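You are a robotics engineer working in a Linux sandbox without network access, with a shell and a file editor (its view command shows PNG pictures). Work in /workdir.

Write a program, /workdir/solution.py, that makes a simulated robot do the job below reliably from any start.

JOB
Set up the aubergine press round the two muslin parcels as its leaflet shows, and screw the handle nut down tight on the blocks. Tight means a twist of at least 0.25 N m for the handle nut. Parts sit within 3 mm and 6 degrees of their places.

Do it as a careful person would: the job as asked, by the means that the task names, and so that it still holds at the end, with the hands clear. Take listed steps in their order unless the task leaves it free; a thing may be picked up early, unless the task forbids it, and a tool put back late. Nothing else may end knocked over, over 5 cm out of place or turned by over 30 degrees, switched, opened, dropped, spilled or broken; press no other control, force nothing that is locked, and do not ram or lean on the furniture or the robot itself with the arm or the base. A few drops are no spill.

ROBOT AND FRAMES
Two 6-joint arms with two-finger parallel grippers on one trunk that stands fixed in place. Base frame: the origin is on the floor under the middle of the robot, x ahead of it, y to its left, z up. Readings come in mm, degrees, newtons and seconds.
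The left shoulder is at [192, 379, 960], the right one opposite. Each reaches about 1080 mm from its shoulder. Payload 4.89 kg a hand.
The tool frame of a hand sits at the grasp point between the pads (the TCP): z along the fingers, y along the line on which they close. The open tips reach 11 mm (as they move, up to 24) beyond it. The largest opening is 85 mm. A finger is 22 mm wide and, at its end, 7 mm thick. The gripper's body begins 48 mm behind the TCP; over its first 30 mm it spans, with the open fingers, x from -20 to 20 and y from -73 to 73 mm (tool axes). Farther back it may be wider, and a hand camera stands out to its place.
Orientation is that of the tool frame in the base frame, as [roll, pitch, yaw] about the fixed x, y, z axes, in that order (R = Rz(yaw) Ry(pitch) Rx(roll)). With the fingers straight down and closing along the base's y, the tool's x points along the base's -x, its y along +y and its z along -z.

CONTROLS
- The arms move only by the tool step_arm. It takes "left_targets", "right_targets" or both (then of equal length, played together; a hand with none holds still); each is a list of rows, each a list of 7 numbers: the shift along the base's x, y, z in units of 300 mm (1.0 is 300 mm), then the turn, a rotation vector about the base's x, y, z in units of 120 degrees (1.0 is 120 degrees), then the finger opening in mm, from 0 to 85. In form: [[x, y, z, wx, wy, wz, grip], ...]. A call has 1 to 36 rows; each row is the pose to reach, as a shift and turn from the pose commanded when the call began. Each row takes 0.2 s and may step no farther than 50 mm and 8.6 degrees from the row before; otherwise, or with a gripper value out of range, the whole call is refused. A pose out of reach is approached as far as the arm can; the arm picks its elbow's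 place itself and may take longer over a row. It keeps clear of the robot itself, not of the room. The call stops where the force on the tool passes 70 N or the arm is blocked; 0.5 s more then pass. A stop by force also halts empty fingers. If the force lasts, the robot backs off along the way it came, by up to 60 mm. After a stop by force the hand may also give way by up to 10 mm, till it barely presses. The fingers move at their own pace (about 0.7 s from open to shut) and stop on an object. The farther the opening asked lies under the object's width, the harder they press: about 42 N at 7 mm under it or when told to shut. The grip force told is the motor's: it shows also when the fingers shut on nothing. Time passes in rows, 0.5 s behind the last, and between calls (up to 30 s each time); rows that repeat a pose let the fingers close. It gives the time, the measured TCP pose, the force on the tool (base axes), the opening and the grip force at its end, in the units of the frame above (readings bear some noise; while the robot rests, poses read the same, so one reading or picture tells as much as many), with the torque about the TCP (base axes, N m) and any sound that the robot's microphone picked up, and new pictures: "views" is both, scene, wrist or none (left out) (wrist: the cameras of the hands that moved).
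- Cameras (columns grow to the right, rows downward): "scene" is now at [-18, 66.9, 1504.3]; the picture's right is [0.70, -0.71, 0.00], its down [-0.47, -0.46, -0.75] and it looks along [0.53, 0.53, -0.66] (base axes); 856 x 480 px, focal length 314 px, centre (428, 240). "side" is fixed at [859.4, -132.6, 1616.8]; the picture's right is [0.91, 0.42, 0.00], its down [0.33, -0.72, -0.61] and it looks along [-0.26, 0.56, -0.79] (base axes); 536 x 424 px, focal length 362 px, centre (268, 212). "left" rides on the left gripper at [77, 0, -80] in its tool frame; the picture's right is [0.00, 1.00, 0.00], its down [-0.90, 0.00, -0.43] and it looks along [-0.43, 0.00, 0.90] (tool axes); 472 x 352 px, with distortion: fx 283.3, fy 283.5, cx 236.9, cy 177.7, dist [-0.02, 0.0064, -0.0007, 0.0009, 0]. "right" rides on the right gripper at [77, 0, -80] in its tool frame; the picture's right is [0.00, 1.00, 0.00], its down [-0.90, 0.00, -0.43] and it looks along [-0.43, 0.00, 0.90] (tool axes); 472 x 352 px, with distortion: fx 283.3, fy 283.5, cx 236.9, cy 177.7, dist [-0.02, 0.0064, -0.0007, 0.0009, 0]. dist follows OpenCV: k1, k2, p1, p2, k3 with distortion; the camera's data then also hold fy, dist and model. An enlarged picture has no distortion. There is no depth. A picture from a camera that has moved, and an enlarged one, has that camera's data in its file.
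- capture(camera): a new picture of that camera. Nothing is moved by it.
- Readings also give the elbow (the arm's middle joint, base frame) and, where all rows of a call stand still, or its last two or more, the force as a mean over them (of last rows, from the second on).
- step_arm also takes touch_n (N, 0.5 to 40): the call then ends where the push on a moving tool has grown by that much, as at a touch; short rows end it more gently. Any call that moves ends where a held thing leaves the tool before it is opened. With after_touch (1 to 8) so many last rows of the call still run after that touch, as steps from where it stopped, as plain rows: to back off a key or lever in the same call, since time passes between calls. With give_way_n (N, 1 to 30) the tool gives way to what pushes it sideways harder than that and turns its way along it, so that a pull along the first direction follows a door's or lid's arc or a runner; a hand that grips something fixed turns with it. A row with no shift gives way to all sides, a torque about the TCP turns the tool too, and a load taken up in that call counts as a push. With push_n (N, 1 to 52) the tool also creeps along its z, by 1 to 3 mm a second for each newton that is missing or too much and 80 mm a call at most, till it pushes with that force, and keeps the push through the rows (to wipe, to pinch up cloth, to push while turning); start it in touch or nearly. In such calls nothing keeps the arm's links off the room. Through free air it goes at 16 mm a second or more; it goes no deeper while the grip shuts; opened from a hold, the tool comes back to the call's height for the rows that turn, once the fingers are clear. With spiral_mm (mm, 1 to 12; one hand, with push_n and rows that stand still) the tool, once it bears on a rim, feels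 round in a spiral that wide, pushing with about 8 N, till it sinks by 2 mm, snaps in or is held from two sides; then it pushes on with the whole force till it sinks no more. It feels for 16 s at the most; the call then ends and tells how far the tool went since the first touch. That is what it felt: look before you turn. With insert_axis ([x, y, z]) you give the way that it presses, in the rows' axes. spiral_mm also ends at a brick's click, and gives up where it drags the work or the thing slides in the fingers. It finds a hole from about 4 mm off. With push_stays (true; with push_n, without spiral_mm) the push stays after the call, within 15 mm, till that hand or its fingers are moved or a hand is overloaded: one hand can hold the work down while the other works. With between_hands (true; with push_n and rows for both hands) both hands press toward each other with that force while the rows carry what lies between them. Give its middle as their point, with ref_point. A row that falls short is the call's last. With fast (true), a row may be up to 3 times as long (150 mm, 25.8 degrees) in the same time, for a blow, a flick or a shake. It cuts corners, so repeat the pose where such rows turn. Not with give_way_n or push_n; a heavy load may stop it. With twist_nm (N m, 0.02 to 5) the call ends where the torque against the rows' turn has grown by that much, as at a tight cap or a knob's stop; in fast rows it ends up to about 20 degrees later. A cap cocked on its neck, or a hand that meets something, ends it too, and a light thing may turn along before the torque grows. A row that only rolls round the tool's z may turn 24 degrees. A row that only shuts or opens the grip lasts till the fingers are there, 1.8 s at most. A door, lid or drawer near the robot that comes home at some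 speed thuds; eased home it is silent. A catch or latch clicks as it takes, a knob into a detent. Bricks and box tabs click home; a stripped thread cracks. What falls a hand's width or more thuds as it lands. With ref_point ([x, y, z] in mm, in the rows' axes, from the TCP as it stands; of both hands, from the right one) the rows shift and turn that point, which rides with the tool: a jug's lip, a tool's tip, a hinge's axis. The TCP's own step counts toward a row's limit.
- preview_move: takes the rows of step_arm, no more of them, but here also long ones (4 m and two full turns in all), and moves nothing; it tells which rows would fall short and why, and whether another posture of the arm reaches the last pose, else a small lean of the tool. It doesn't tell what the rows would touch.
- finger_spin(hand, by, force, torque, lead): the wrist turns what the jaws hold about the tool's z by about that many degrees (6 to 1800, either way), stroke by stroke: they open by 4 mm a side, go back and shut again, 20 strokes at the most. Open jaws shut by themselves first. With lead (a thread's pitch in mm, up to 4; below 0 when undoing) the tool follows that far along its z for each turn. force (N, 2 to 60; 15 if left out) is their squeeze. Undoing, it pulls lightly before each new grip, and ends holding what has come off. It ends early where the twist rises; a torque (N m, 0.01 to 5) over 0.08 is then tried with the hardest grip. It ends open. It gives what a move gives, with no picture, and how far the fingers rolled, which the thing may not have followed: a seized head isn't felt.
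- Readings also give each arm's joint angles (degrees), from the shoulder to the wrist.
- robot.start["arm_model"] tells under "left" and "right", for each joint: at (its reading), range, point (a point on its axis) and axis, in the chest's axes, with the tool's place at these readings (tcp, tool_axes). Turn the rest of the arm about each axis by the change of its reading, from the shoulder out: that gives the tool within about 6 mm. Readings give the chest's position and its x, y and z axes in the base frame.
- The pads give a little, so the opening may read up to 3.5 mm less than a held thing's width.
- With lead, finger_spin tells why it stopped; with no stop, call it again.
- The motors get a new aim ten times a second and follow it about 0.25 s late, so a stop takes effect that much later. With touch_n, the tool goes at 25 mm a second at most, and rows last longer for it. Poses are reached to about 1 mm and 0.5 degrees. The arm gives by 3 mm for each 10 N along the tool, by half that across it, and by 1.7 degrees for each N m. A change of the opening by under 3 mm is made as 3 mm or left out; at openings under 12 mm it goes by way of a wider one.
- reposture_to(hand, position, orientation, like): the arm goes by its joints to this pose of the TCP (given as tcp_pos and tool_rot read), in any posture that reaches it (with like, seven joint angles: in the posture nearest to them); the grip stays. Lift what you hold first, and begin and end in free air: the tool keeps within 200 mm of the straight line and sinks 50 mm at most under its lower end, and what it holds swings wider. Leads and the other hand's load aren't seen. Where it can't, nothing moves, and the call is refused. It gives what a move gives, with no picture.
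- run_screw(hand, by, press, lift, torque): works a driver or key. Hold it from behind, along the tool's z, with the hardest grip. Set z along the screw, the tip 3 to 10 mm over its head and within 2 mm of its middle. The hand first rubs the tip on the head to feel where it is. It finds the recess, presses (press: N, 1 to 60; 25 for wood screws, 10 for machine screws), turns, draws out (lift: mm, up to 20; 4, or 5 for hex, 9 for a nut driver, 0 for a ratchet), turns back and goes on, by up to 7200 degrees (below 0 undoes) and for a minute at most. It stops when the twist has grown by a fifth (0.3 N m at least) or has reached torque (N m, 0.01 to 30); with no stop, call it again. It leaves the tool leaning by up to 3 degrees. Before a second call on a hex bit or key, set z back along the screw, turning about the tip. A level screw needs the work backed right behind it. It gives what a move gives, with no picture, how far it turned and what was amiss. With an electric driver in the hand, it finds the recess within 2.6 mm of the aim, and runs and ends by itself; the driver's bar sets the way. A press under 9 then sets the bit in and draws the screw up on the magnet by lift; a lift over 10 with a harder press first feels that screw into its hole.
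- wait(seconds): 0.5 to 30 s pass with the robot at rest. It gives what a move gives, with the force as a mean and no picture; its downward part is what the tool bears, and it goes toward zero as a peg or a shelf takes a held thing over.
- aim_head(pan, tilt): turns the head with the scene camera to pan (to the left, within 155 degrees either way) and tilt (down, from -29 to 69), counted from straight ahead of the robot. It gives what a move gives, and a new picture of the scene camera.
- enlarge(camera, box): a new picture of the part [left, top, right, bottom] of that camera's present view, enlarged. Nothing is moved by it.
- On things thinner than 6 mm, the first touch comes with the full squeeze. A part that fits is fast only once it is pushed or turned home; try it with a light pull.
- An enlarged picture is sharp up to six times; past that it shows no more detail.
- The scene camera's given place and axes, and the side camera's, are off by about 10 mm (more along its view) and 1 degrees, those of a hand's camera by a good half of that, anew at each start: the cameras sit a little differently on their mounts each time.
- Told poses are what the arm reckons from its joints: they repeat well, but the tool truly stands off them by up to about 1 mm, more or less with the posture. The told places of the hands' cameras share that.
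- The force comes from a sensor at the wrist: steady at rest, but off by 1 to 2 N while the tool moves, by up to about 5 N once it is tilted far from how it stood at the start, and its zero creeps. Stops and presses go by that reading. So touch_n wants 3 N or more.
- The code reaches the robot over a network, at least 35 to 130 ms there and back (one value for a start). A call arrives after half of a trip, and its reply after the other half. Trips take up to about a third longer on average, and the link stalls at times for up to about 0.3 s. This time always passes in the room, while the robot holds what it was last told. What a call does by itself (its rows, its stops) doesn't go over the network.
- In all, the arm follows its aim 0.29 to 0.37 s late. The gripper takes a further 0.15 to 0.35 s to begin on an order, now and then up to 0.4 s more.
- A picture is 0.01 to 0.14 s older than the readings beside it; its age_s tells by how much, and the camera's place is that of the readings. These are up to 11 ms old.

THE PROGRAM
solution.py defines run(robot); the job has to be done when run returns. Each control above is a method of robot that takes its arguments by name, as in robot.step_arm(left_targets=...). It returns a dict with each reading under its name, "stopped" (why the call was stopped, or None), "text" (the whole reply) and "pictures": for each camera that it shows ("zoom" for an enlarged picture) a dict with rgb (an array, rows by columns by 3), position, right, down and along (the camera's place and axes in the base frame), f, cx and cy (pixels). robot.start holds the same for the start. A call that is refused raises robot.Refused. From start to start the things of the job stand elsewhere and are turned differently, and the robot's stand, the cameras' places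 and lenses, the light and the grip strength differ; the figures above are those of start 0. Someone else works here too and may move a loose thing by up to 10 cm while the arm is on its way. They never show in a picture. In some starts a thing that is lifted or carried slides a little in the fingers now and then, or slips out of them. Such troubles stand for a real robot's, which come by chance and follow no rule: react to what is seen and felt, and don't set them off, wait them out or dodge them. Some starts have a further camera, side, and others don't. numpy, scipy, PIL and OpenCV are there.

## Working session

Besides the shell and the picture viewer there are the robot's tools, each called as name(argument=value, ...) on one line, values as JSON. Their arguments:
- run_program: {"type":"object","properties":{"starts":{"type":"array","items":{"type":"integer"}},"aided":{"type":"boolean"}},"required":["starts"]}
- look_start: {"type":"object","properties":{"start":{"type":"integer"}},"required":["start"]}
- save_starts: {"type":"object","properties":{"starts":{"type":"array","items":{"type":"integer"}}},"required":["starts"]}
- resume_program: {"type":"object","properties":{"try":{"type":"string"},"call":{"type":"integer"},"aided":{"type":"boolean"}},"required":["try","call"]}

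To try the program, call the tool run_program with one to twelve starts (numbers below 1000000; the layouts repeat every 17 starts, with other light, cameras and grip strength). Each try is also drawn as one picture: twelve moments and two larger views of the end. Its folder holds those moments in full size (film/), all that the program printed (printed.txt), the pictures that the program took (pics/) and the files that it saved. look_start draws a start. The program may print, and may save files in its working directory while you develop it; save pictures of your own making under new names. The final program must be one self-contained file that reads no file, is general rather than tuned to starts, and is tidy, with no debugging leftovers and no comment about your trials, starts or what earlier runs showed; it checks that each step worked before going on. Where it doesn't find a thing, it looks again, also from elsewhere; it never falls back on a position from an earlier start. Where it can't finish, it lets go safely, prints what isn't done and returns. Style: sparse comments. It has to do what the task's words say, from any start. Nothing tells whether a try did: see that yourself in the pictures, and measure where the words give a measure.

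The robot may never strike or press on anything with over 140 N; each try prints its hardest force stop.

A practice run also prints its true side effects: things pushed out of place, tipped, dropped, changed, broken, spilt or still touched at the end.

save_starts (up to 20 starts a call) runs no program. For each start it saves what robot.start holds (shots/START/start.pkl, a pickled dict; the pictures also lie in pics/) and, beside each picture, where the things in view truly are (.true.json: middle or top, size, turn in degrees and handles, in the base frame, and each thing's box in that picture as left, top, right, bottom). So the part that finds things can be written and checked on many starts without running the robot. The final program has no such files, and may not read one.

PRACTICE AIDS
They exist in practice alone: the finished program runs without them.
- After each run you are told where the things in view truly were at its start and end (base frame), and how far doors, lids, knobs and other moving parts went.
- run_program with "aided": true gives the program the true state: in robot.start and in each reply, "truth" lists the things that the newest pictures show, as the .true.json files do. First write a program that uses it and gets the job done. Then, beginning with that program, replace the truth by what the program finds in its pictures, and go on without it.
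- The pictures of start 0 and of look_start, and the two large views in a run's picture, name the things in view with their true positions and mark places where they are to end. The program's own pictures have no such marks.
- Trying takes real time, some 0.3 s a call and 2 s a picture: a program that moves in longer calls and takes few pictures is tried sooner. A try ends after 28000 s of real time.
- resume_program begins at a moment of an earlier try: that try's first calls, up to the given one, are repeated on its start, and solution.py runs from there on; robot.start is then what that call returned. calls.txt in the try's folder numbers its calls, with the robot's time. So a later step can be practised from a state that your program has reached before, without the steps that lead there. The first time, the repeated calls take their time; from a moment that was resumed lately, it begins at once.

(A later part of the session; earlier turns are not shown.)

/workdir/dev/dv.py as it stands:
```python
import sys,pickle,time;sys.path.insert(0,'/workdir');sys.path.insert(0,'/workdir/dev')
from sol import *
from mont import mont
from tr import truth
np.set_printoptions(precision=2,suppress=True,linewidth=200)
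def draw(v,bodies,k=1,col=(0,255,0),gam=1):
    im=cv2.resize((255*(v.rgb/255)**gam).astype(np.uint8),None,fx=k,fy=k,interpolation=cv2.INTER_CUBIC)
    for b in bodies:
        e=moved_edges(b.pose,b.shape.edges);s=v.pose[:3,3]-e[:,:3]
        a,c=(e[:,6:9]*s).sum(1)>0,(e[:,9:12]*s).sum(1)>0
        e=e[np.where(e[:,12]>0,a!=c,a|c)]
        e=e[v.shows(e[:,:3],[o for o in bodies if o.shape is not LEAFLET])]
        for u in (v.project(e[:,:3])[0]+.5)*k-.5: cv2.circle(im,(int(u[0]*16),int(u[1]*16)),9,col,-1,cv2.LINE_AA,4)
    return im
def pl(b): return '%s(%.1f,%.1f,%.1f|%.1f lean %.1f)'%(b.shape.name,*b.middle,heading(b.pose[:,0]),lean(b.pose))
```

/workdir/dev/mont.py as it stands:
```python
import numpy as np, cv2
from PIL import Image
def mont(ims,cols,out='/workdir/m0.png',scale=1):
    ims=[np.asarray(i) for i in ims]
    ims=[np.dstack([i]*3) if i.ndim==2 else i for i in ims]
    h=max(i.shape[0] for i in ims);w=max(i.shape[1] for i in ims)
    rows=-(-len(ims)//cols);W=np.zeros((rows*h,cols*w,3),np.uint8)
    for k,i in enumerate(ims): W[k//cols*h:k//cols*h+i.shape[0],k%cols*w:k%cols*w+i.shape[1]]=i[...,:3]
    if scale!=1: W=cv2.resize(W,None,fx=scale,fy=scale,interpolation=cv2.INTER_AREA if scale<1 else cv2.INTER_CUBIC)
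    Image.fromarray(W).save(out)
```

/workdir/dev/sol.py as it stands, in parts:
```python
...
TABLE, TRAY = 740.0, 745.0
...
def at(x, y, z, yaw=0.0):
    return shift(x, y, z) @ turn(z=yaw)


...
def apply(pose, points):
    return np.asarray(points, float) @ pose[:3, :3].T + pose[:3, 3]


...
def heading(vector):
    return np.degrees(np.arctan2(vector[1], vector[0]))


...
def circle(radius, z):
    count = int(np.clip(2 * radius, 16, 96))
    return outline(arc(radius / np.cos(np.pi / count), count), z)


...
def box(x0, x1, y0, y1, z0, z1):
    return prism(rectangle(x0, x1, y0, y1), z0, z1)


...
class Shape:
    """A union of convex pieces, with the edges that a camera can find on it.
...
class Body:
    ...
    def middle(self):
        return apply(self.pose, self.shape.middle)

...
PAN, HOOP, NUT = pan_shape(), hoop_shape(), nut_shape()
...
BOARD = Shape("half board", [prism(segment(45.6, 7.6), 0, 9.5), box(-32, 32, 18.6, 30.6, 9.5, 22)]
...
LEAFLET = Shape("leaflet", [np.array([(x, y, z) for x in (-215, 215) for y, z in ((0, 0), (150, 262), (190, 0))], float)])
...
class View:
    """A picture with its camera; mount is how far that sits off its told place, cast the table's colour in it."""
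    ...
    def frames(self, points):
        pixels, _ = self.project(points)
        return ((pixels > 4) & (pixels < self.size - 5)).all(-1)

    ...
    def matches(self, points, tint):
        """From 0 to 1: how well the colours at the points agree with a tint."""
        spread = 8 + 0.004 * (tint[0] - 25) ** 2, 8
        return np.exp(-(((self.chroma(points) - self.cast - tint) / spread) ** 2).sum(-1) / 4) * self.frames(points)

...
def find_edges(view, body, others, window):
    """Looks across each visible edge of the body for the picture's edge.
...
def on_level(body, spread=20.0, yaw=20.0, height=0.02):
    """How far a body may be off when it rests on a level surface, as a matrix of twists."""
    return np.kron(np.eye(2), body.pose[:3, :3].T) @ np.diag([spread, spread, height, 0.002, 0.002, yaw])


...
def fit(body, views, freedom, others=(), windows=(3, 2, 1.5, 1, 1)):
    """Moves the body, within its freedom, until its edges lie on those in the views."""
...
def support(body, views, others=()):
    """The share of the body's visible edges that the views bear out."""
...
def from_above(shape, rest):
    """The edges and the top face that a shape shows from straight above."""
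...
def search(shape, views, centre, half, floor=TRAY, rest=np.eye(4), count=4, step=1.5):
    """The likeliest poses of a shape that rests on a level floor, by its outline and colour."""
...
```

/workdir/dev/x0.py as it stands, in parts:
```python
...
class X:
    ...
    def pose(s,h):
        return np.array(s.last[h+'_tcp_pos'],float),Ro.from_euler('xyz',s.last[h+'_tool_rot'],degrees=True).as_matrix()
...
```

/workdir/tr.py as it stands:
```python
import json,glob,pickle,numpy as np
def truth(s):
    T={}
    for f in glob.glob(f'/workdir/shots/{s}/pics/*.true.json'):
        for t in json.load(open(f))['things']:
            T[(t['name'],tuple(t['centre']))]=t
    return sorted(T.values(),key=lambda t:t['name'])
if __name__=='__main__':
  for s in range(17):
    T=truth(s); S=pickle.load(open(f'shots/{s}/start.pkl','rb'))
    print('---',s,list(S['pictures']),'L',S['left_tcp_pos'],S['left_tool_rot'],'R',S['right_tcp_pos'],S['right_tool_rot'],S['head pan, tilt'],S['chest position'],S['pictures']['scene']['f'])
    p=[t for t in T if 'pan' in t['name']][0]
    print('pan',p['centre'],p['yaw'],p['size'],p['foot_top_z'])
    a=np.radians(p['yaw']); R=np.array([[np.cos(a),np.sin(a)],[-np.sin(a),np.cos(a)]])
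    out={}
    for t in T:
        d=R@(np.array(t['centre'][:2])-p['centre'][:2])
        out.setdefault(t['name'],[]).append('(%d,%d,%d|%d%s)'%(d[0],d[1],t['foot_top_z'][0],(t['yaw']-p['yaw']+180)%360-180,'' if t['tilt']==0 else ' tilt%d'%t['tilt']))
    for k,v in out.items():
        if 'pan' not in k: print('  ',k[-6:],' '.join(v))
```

resume_program(try="011_start11", call=292)

```text
start 11: the program ran to its end; ended at 719 s after 72 calls; force stops 0; side effects: none; picture: runs/013_start11/film.png
truly, at the start (base frame, mm): red press pan middle [764.0, -6.0, 813.0], turned 91.0 degrees; basket stave middle [799.0, 355.0, 795.0], turned 18.0 degrees; basket stave middle [883.0, 205.0, 795.0], turned -26.0 degrees; basket stave middle [946.0, 174.0, 795.0], turned -123.0 degrees; basket stave middle [850.0, 160.0, 795.0], turned -90.0 degrees; basket stave middle [990.0, 262.0, 790.0], turned 128.0 degrees; basket stave middle [895.0, 303.0, 795.0], turned 112.0 degrees; basket stave middle [889.0, 243.0, 795.0], turned -4.0 degrees; basket stave middle [896.0, 136.0, 795.0], turned -67.0 degrees; steel hoop middle [738.0, 229.0, 754.0], turned -148.0 degrees; muslin parcel middle [888.0, -238.0, 771.0], turned -94.0 degrees; half board middle [831.0, -219.0, 758.0], turned -85.0 degrees; pressing block middle [720.0, -193.0, 757.0], turned -94.0 degrees; muslin parcel middle [880.0, -354.0, 771.0], turned -94.0 degrees; half board middle [810.0, -349.0, 758.0], turned -94.0 degrees; pressing block middle [716.0, -245.0, 757.0], turned -94.0 degrees
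truly, at the end (base frame, mm): red press pan middle [764.0, -6.0, 813.0], turned 91.0 degrees; basket stave middle [716.0, 31.0, 802.0], turned 47.0 degrees; basket stave middle [718.0, -46.0, 802.0], turned -43.0 degrees; basket stave middle [792.0, 33.0, 802.0], turned 136.0 degrees; basket stave middle [701.0, -8.0, 802.0], turned 91.0 degrees; basket stave middle [809.0, -5.0, 802.0], turned 92.0 degrees; basket stave middle [753.0, 47.0, 802.0], turned -179.0 degrees; basket stave middle [756.0, -60.0, 802.0], turned 2.0 degrees; basket stave middle [794.0, -44.0, 802.0], turned 46.0 degrees; steel hoop middle [754.0, -6.0, 846.0], turned -146.0 degrees; half board middle [728.0, -8.0, 831.0], turned 91.0 degrees; pressing block middle [756.0, -24.0, 852.0], turned 91.0 degrees; muslin parcel middle [727.0, -8.0, 792.0], turned 90.0 degrees; half board middle [782.0, -7.0, 831.0], turned -89.0 degrees; pressing block middle [756.0, 9.0, 852.0], turned -89.0 degrees; handle nut middle [755.0, -7.0, 882.0], turned -73.0 degrees
time: 696.7
left_tcp_pos: [530.8, 425.6, 1079.7]
left_tool_rot: [179.7, 0.0, -179.0]
left_force: [0.2, 0.6, -0.1]
left_torque: [-0.09, 0.03, 0.01]
left_gripper_width: 22.0
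left_gripper_force: 0.0
left_joint angles: [-17.0, -4.8, 0.0, 103.9, 99.1, 90.3, -16.0]
left_elbow: [27.9, 403.1, 1384.1]
right_tcp_pos: [754.9, -7.3, 892.8]
right_tool_rot: [179.9, -0.6, 111.8]
right_force: [0.5, 0.6, 0.0]
right_torque: [-0.05, -0.04, -0.28]
right_gripper_width: 30.0
right_gripper_force: 39.1
right_joint angles: [21.0, 48.6, 0.0, 57.1, 105.9, 89.4, 89.2]
right_elbow: [355.0, -299.0, 1241.1]
right joints allow a turn about the tool's z of: [80.0, -260.0]
chest position: [-0.0, 0.1, 960.1]
chest axes: [[1.0, 0.0, 0.0], [0.0, 1.0, 0.0], [0.0, 0.0, 1.0]]
head pan, tilt: [-0.3, 42.4]
stopped in row 2 (right hand): the torque grew by the amount asked; the commanded pose is now the measured one
```

```bash
cd /workdir/runs/013_start11; grep -v grip log.txt | cut -c1-250; grep '~' printed.txt
```

```text
 294  592s turn z 131.06 [-0.6  0.4] roll 64.8 [-6.4  2.9  4.9] [0.01 0.02 0.05] 30.00 38.30 None
 300  603s turn z 130.06 [ 0.5 -0.7] roll 64.7 [1.8 0.4 4.6] [-0.24  0.02  0.05] 30.00 37.60 None
 306  615s turn z 129.76 [ 0.5 -0.3] roll 64.5 [ 1.6 -0.2  5. ] [-0.02  0.06  0.05] 30.00 38.10 None
 312  626s turn z 128.36 [ 0.4 -0.5] roll 64.2 [1.3 0.  4.5] [-0.03 -0.17  0.05] 30.00 37.40 None
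 318  637s turn z 127.46 [ 0.5 -0.6] roll 64.1 [2.3 0.4 5. ] [-0.21  0.14  0.02] 30.00 38.10 None
 324  649s turn z 126.56 [ 0.6 -0.5] roll 64.2 [ 1.3 -0.1  5.8] [-0.14  0.13  0.05] 30.00 38.10 None
 330  660s turn z 125.56 [ 0.1 -0.2] roll 63.9 [-1.2 -0.1  4. ] [ 0.07 -0.07  0.03] 30.00 38.20 None
 336  671s turn z 125.16 [ 0.5 -0.5] roll 63.8 [ 0.3 -2.   5.8] [-0.05 -0.06  0.04] 30.00 37.40 None
 342  681s turn z 125.06 [-0.1  0.4] roll -91.8 [-0.5  1.4 -0.3] [ 0.01 -0.2  -0.04] 28.80 34.30 stopped in row 3 (right hand): the torque grew by the amount asked; the commanded pose is now the measured one
 349  697s slow z 117.36 [ 0.3 -0.7] roll 89.2 [0.5 0.6 0. ] [-0.05 -0.04 -0.28] 30.00 39.10 stopped in row 2 (right hand): the torque grew by the amount asked; the commanded pose is now the measured one
 349  697s === checkpoint 17
 350  698s step z 117.36 [ 0.3 -0.6] roll 90.8 [-0.2  0.6  0.2] [-0.09  0.17  0.24] 30.00 38.90 None
 351  700s step z 117.26 [ 0.3 -0.7] roll 94.0 [-0.7  0.2  0.3] [-0.08  0.02  0.17] 30.00 38.00 None
 352  701s step z 117.26 [ 0.3 -0.7] roll 97.0 [-0.9  0.3  0.3] [-0.08 -0.02  0.13] 29.60 37.80 None
 353  703s step z 117.26 [ 0.3 -0.7] roll 100.0 [-0.4 -0.2 -0.3] [ 0.   -0.05  0.13] 29.60 37.00 None
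 354  704s step z 117.26 [ 0.3 -0.7] roll 103.3 [-0.5  0.1 -0.7] [-0.02 -0.1   0.03] 29.20 36.10 None
 355  706s step z 117.26 [ 0.3 -0.6] roll 105.8 [ 0.2  0.7 -0.8] [-0.04 -0.14  0.14] 28.80 34.80 None
 356  708s step z 117.26 [ 0.3 -0.5] roll 108.7 [-0.5  0.6 -0.4] [-0.02 -0.36  0.34] 29.20 35.20 None
 357  709s step z 117.26 [ 0.2 -0.5] roll 111.4 [ 0.2  0.6 -0.3] [-0.01  0.15  0.46] 29.20 35.50 None
 358  711s step z 117.16 [ 0.2 -0.4] roll 114.4 [-0.6  0.8  0.1] [-0.1   0.    0.46] 29.60 37.30 None
 359  712s step z 117.16 [ 0.2 -0.4] roll 117.5 [-0.2 -0.1  0.5] [0.   0.14 0.42] 29.60 37.90 None
 360  714s step z 117.16 [ 0.2 -0.3] roll 120.7 [-0.6  0.3 -0.3] [-0.05 -0.31  0.27] 30.00 38.50 None
 361  716s step z 117.16 [ 0.2 -0.4] roll 123.9 [-0.8  0.4  0.3] [-0.09 -0.1   0.28] 30.00 38.40 None
 362  717s open z 117.06 [ 0.2 -0.4] roll 124.4 [-0.3  0.8 -0.2] [-0.11 -0.02 -0.02] 42.40 0.10 None
 364  719s pan [-1.01 -0.11 -0.   -0.    0.    0.01] 0.69
```

```bash
cd /workdir/dev; python - <<'E'
import pickle
D=pickle.load(open('../runs/013_start11/rec.pkl','rb'))
for n,k,kw,o in D['calls']:
    if 336<=n<=350: print(n,len(kw['right_targets']),o['right_tcp_pos'],o['right_tool_rot'],o['right_joint angles'][-1],o['right_force'],o['right_torque'],o['right_gripper_width'],o['stopped'],'|',o['text'].split('\n')[-1][:200] if 'head' not in o['text'].split('\n')[-1] else '')
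E
```

```text
336 8 [755.1, -7.1, 900.6] [-179.9, 0.4, 137.5] 63.7 [0.3, -2.0, 5.8] [-0.05, -0.06, 0.04] 30.0 None | 
337 3 [755.1, -7.2, 900.6] [-179.9, 0.4, 137.4] 63.9 [-0.7, 0.6, -0.3] [-0.07, -0.07, 0.0] 42.4 None | 
338 1 [753.0, -6.5, 922.9] [179.7, 0.0, 137.4] 63.9 [-0.4, 0.7, -0.5] [-0.08, -0.06, 0.01] 42.4 None | 
339 8 [753.4, -6.5, 922.9] [-179.7, 0.0, -42.5] -116.3 [0.0, 0.2, -0.7] [0.0, -0.01, -0.01] 42.4 None | 
340 3 [754.5, -6.2, 901.3] [-179.7, 0.0, -42.5] -116.3 [-0.9, 0.6, -0.4] [-0.08, -0.14, -0.02] 42.4 None | 
341 3 [754.3, -6.4, 901.3] [-179.8, 0.0, -42.5] -116.3 [-1.2, -0.2, -0.3] [-0.25, 0.08, -0.03] 30.0 None | 
342 8 [754.5, -6.2, 900.5] [-179.7, 0.0, -67.0] -91.7 [-0.5, 1.4, -0.3] [0.01, -0.2, -0.04] 28.8 stopped in row 3 (right hand): the torque grew by the amount asked; the commanded pose is now the measured one | stopped in row 3 (right hand): the torque grew by the amount asked; the commanded pose is now the measured one
343 3 [754.5, -6.2, 900.5] [-179.7, 0.0, -65.7] -93.0 [-0.6, 0.3, -0.2] [-0.03, -0.07, 0.0] 41.6 None | 
344 1 [754.5, -7.0, 925.8] [179.8, 0.2, -67.3] -91.5 [-1.2, 0.3, -0.9] [-0.05, -0.16, -0.02] 41.6 None | 
345 8 [754.8, -5.6, 925.8] [-179.9, 0.0, 16.6] -175.3 [-0.6, 0.4, -0.6] [-0.04, -0.08, -0.01] 41.6 None | 
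346 21 [754.6, -5.5, 917.4] [-179.9, 0.5, -150.8] -7.9 [-1.2, -0.7, 13.1] [-0.03, -0.05, 0.22] 42.4 None | 
347 13 [754.0, -7.6, 892.5] [-180.0, -0.5, 112.8] 88.3 [-0.4, 0.4, 0.1] [-0.07, -0.06, -0.01] 42.4 None | 
348 3 [754.9, -7.3, 892.8] [179.8, -0.5, 112.8] 88.2 [2.2, 1.5, -0.7] [0.08, -0.4, -0.04] 30.0 None | 
349 6 [754.9, -7.3, 892.8] [179.9, -0.6, 111.8] 89.2 [0.5, 0.6, 0.0] [-0.05, -0.04, -0.28] 30.0 stopped in row 2 (right hand): the torque grew by the amount asked; the commanded pose is now the measured one | stopped in row 2 (right hand): the torque grew by the amount asked; the commanded pose is now the measured one
350 4 [754.9, -7.2, 892.8] [179.9, -0.5, 110.2] 90.8 [-0.2, 0.6, 0.2] [-0.09, 0.17, 0.24] 30.0 None | 
```

View /workdir/runs/013_start11/film.png

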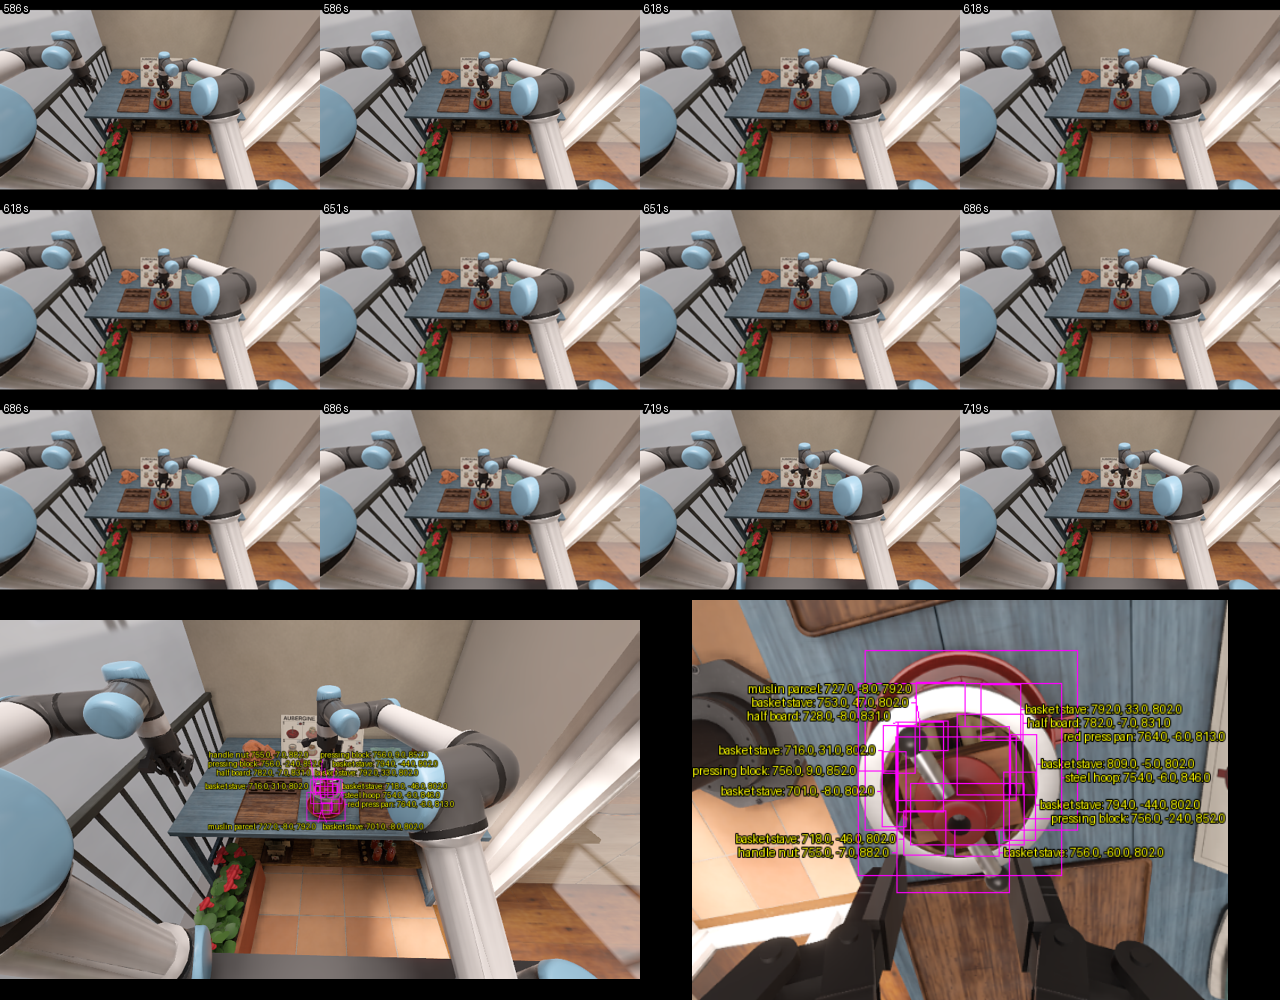

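```bash
cd /workdir/dev; cat > t9.py <<'E'
from dv import *
import glob
D=pickle.load(open('../runs/010_start11/rec.pkl','rb'))
SH={s.name:s for s in (PAN,LEAFLET,STAVE,HOOP,PARCEL,BOARD,BLOCK,NUT)}
def view(L):
    p=D['pics'][L['pic']]; m,c=D['arms'][p['cam']]; return View(p['pic'],m,p['w'],c)
for L in D['logs']:
    n,P=L['bodies'][0]
    if n=='hoop' and L['tag'] in('look','placed'):
        v=view(L); P=P.copy(); P[2,3]=745 if L['tag']=='look' else 836.5
        for r in (67,52):
            best=[]
            for rr in np.arange(r-2,r+1.1,.25):
                s=Shape('h',[box(-1,1,-1,1,0,1)],[circle(rr,19)]); b=Body(s,P.copy()); fit(b,[v],on_level(b,2,.01),windows=(2,1,1)); o,_,c=find_edges(v,b,(),1.5); best.append((np.median(abs(o)),rr,*b.pose[:2,3]))
            print(L['tag'],np.array(min(best)))
# colours and supports of true and false candidates
C=pickle.load(open('cal.pkl','rb')); T={s:truth(s) for s in range(17)}
N={'stave':'basket stave','hoop':'steel hoop','parcel':'muslin parcel','half board':'half board','block':'pressing block','handle nut':'x'}
res={}
for f in sorted(glob.glob('/workdir/runs/00[78]_*/rec.pkl')):
  D=pickle.load(open(f,'rb')); s=int(f.split('start')[1].split('/')[0])
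  for side,shapes in((-1,((STAVE,8),(HOOP,1),(BLOCK,0))),(1,((PARCEL,2),(BLOCK,2),(STAVE,0),(HOOP,0)))):
    P=[p for p in D['pics'] if p['tag']=='survey%d'%side]
    if not P: continue
    m,pan,cast=C[s,P[0]['cam']]
    V=[View(p['pic'],m,p['w'],cast) for p in P]
    c=apply(at(*pan[:2,3],TABLE,heading(D['leaflet'][:,0])),(side*265,45,0))
    for sh,n in shapes:
        face=from_above(sh,np.eye(4))[1]
        for k,b in enumerate(search(sh,V,c,280,count=n+3)):
            fit(b,V,on_level(b,3,5,3),windows=(3,2,1.5))
            g=apply(b.pose,face); col=sum(v.matches(g,sh.tint).sum() for v in V)/sum(v.frames(g).sum() for v in V)
            d=min([norm(b.middle[:2]-x['centre'][:2]) for x in T[s%17] if x['name']==N[sh.name]],default=0)
            res.setdefault((sh.name,d<3.5),[]).append((support(b,V),col,support(b,V)*col))
for k,v in sorted(res.items()): print(k,len(v),'min',np.min(v,0),'med',np.median(v,0),'max',np.max(v,0))
E
python t9.py
```

```text
look [  0.04  66.25 737.12 228.32]
look [  0.09  51.25 736.79 228.14]
placed [  0.11  66.   752.24  -8.78]
placed [  0.11  51.5  752.12  -8.83]
('block', np.False_) 57 min [0.26 0.37 0.13] med [0.43 0.52 0.22] max [0.64 0.84 0.46]
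('block', np.True_) 20 min [0.78 0.87 0.71] med [0.89 0.92 0.82] max [0.93 0.96 0.88]
('hoop', np.False_) 53 min [0.19 0.23 0.05] med [0.26 0.61 0.16] max [0.46 0.77 0.34]
('hoop', np.True_) 9 min [0.57 0.73 0.48] med [0.73 0.87 0.61] max [0.84 0.97 0.8 ]
('parcel', np.False_) 27 min [0.12 0.69 0.08] med [0.32 0.83 0.26] max [0.57 0.9  0.49]
('parcel', np.True_) 23 min [0.28 0.81 0.23] med [0.79 0.96 0.77] max [0.88 0.98 0.85]
('stave', np.False_) 57 min [0.15 0.39 0.09] med [0.33 0.53 0.16] max [0.44 0.7  0.28]
('stave', np.True_) 72 min [0.56 0.7  0.51] med [0.76 0.9  0.68] max [0.91 0.95 0.82]
```

```bash
cd /workdir && ls . src dev && wc -l src/*.py && cat src/a_shapes.py
```

```text
.:
dev
k0.py
m0.png
m1.png
pics
runs
shots
solution.py
src
start0
tr.py

dev:
P16.pkl
P16b.pkl
P16c.pkl
build.sh
c16.pkl
cal.pkl
dv.py
g1.py
g2.py
g3.py
g4.py
g5.py
g6.py
g7.py
lay.py
mont.py
mv.py
old_b_tail.py
rec.py
sol.py
t1.py
t2.py
t3.py
t4.py
t5.py
t6.py
t7.py
t8.py
t9.py
v0.py
x0.py
x1.py
x2.py
x3.py
x4.py
x5.py

src:
a_shapes.py
b_vision.py
c_search.py
d_arm.py
e_grasps.py
f_job.py
  263 src/a_shapes.py
  149 src/b_vision.py
  157 src/c_search.py
  175 src/d_arm.py
   84 src/e_grasps.py
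  198 src/f_job.py
 1026 total
"""Sets up the aubergine press in the leaflet's order and tightens its handle nut.

Lengths are in mm, angles in degrees, poses are 4x4 matrices in the base frame.
"""
from collections import namedtuple
from functools import lru_cache
from itertools import combinations, product

import cv2
import numpy as np
from numpy.linalg import inv, norm
from scipy.ndimage import gaussian_filter, maximum_filter
from scipy.optimize import least_squares
from scipy.spatial import ConvexHull
from scipy.spatial.transform import Rotation

TABLE, TRAY = 740.0, 745.0
HANDS = ("left", "right")
UP = np.array([0.0, 0.0, 1.0])


class Trouble(Exception):
    """A step went wrong; it may be tried again."""


class Lost(Trouble):
    def __init__(self, body):
        super().__init__(f"the {body.shape.name} isn't where it was")
        self.body = body


# ---------------------------------------------------------------- poses

def shift(x=0.0, y=0.0, z=0.0):
    pose = np.eye(4)
    pose[:3, 3] = x, y, z
    return pose


def turn(x=0.0, y=0.0, z=0.0):
    pose = np.eye(4)
    pose[:3, :3] = Rotation.from_rotvec([x, y, z], degrees=True).as_matrix()
    return pose


def at(x, y, z, yaw=0.0):
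    return shift(x, y, z) @ turn(z=yaw)


def twist(six):
    return shift(*six[:3]) @ turn(*six[3:])


def untwist(pose):
    return np.r_[pose[:3, 3], Rotation.from_matrix(pose[:3, :3]).as_rotvec(degrees=True)]


def apply(pose, points):
    return np.asarray(points, float) @ pose[:3, :3].T + pose[:3, 3]


def raised(pose, height):
    return shift(z=height) @ pose


def wrap(angle, period=360.0):
    return (angle + period / 2) % period - period / 2


def heading(vector):
    return np.degrees(np.arctan2(vector[1], vector[0]))


def lean(pose):
    return np.degrees(np.arccos(min(1.0, abs(pose[2, 2]))))


DOWN = turn(y=180)


# ---------------------------------------------------------------- shapes

def line(a, b, faces=(UP, UP), smooth=False, step=3.0):
    """Edge samples; a row holds point, tangent, both face normals and a flag for rounded edges."""
    a, b = np.array(a, float), np.array(b, float)
    count = int(np.clip(round(norm(b - a) / step), 1, 24))
    points = a + np.outer((np.arange(count) + 0.5) / count, b - a)
    return np.c_[points, np.tile(np.r_[(b - a) / norm(b - a), faces[0], faces[1], smooth], (count, 1))]


def arc(radius, count=24, start=0.0, end=360.0):
    angles = np.radians(np.linspace(start, end, count, endpoint=end - start < 360))
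    return radius * np.c_[np.cos(angles), np.sin(angles)]


def rectangle(x0, x1, y0, y1):
    return np.array([(x0, y0), (x1, y0), (x1, y1), (x0, y1)], float)


def outline(corners, z):
    return np.vstack([line((*a, z), (*b, z)) for a, b in zip(corners, np.roll(corners, -1, 0))])


def circle(radius, z):
    count = int(np.clip(2 * radius, 16, 96))
    return outline(arc(radius / np.cos(np.pi / count), count), z)


def prism(corners, z0, z1):
    return np.array([(x, y, z) for x, y in corners for z in (z0, z1)])


def box(x0, x1, y0, y1, z0, z1):
    return prism(rectangle(x0, x1, y0, y1), z0, z1)


def segment(radius, flat, trim=0.0):
    """A disc's part beyond y = flat, with its two tips cut off by trim."""
    start = np.degrees(np.arcsin(flat / radius)) + trim
    corners = arc(radius, 17, start, 180 - start)
    return np.vstack([corners, [(x, flat) for x in corners[[-1, 0], 0]]]) if trim else corners


def moved_edges(pose, edges):
    vectors = edges[:, 3:12].reshape(-1, 3, 3) @ pose[:3, :3].T
    return np.c_[apply(pose, edges[:, :3]), vectors.reshape(-1, 9), edges[:, 12]]


def convex(points):
    """Face planes and edge samples of the points' convex hull."""
    hull = ConvexHull(points)
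    edges = []
    for i, neighbours in enumerate(hull.neighbors):
        for k, j in enumerate(neighbours):
            faces = hull.equations[[i, j], :3]
            if j > i and faces[0] @ faces[1] < 0.9999:
                a, b = points[np.delete(hull.simplices[i], k)]
                edges.append(line(a, b, faces, faces[0] @ faces[1] > 0.75))
    return np.unique(hull.equations.round(4) + 0.0, axis=0), np.vstack(edges)


class Shape:
    """A union of convex pieces, with the edges that a camera can find on it.

    It looks the same after a turn by period; tint is its colour's difference from the table's.
    """

    def __init__(self, name, pieces, edges=None, marks=(), period=360, tint=None):
        planes, own = zip(*map(convex, pieces))
        self.name, self.period, self.tint = name, period, tint
        self.planes = np.vstack(planes)
        self.first = np.cumsum([0] + [len(p) for p in planes[:-1]])
        self.corners = np.vstack(pieces)
        self.points = np.vstack([self.corners] + [e[:, :3] for e in own])
        self.edges = np.vstack([*(own if edges is None else edges), *marks])
        self.middle = (self.corners.min(0) + self.corners.max(0)) / 2
        self.radius = norm(self.corners - self.middle, axis=1).max()

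    def distance(self, points):
        heights = points @ self.planes[:, :3].T + self.planes[:, 3]
        return np.maximum.reduceat(heights, self.first, axis=1).min(1)

    def hides(self, points, eye):
        near = points @ self.planes[:, :3].T + self.planes[:, 3] + 0.25
        rate = self.planes[:, :3] @ eye + self.planes[:, 3] + 0.25 - near + 1e-9
        cross = -near / rate
        enter = np.maximum.reduceat(np.where(rate < 0, cross, 0), self.first, axis=1)
        leave = np.minimum.reduceat(np.where(rate > 0, cross, 1), self.first, axis=1)
        return (np.maximum(enter, 0) < np.minimum(leave, 1)).any(1)


class Body:
    def __init__(self, shape, pose):
        self.shape, self.pose = shape, pose

    @property
    def middle(self):
        return apply(self.pose, self.shape.middle)

    @property
    def heights(self):
        z = apply(self.pose, self.shape.corners)[:, 2]
        return z.min(), z.max()

    def distance(self, points):
        return self.shape.distance(apply(inv(self.pose), points))

    def gap(self, other, limit=30.0):
        """A lower bound of the distance between two bodies, at most limit."""
        gap = limit
        if norm(self.middle - other.middle) < self.shape.radius + other.shape.radius + limit:
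            for a, b in ((self, other), (other, self)):
                points = apply(inv(a.pose) @ b.pose, b.shape.points)
                low, high = a.shape.corners.min(0) - limit, a.shape.corners.max(0) + limit
                points = points[((points > low) & (points < high)).all(1)]
                if len(points):
                    gap = min(gap, a.shape.distance(points).min())
        return gap


# Heights over the pan's foot, and the radii of the slots and of the blocks' seats.
SLOT_FLOOR, PLATFORM, SPINDLE_TOP = 11.5, 25.5, 146.0
SLOT_RADIUS, SEAT_OFFSET, PITCH = 54.25, 17.6, 3.0


def pan_shape():
    spindle = prism(arc(5.9), PLATFORM, SPINDLE_TOP - 1)
    slot = np.vstack([outline(rectangle(47.6, 60.9, -16.7, 16.7), PLATFORM),
                      line((64.3, -16.7, PLATFORM), (64.3, 16.7, PLATFORM)),
                      line((64.3, 16.7, PLATFORM), (57.3, 33.7, PLATFORM))])
    rod = convex(spindle)[1]
    edges = [moved_edges(turn(z=a), slot) for a in range(0, 360, 45)]
    edges += [circle(86.3, 26.8), rod[(rod[:, 12] > 0) & (rod[:, 2] > 40)]]
    edges += [line((-45, y, PLATFORM + 7), (45, y, PLATFORM + 7)) for y in (-2.9, 2.9)]
    return Shape("pan", [prism(arc(86.5), 0, PLATFORM), box(-45, 45, -3, 3, PLATFORM, PLATFORM + 7),
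                         spindle, box(-11, 11, -103, -86, 16, PLATFORM)], edges, period=45, tint=(78, -14))


def hoop_shape():
    pieces = [prism(np.vstack([arc(52, 2, a, a + 22.5), arc(67, 3, a, a + 22.5)]), 0, 19)
              for a in np.arange(0, 360, 22.5)]
    return Shape("hoop", pieces, [circle(67, 19), circle(52, 19)], period=5, tint=(10, -9))


def nut_shape():
    ball = np.vstack([prism(arc(7.5 * np.cos(a), 12), -7.5 * np.sin(a), 7.5 * np.sin(a)) for a in (0.3, 0.8, 1.3)])
    bar = apply(shift(z=26) @ turn(y=90), prism(arc(5, 16), -43, 43))
    flange = np.vstack([prism(arc(28, 32), 0, 3), prism(arc(14, 32), 0, 8)])
    hub = prism(arc(14, 32), 0, 36.5)
    return Shape("handle nut", [hub, flange, bar, ball + (48, 0, 26), ball + (-48, 0, 26)],
                 marks=[circle(6.1, 36.5)], period=180, tint=(78, -14))


PAN, HOOP, NUT = pan_shape(), hoop_shape(), nut_shape()
STAVE = Shape("stave", [box(-16, 16, -6, 6, 0, 100)], period=180, tint=(31, -42))
BLOCK = Shape("block", [box(-10, 10, -36, 36, 0, 24)], period=180, tint=(50, -39))
PARCEL = Shape("parcel", [prism(segment(43.4, 8.0, 6), 0, 51.5)], tint=(18, -21))
BOARD = Shape("half board", [prism(segment(45.6, 7.6), 0, 9.5), box(-32, 32, 18.6, 30.6, 9.5, 22)]
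              + [box(a, b, 18.6, 30.6, 22, 26) for a, b in ((-32, -29), (-6.2, 6.2), (29, 32))], tint=(29, -44))
LEAFLET = Shape("leaflet", [np.array([(x, y, z) for x in (-215, 215) for y, z in ((0, 0), (150, 262), (190, 0))], float)])


def tip_reach(opening):
    """How far the fingertips stand beyond the TCP."""
    return 11 + 0.925 * (np.sqrt(57.15 ** 2 - (opening / 2 - 4.9) ** 2) - 43.05)


@lru_cache(maxsize=None)
def gripper(opening):
    half, tip = opening / 2, tip_reach(opening)
    knee = 68 + 0.06 * opening
    links = [(11, rectangle(half, half + 6.7, tip - 37.5, tip)),
             (8, rectangle(half + 6.5, half + 12.5, tip - 40, tip - 6)),
             (13.5, np.array([(1.5, -38), (13, -38), (30, -46), (33, -52), (24, -58), (1.5, -48)]) + (half, tip)),
             (15, [(half + 33, tip - 50), (half + 20, tip - 56), (38, -95), (knee, -68 - opening / 4), (knee, -100)]),
             (19.5, [(half + 2, tip - 41), (half + 14, tip - 41), (half + 14, tip - 49), (7, -77), (19, -77)])]
    pieces = [np.array([(x, side * y, z) for x in (-width, width) for y, z in corners], float)
              for side in (-1, 1) for width, corners in links]
    pieces += [box(-20, 20, -40, 40, -98, -48), prism(arc(44, 8), -200, -95),
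               box(-60, -36, -20, 20, -122, -78), box(60, 104, -18, 18, -113, -70)]
    shape = Shape("gripper", pieces)
    shape.fingers = Shape("fingers", pieces[:11])
    return shape
```

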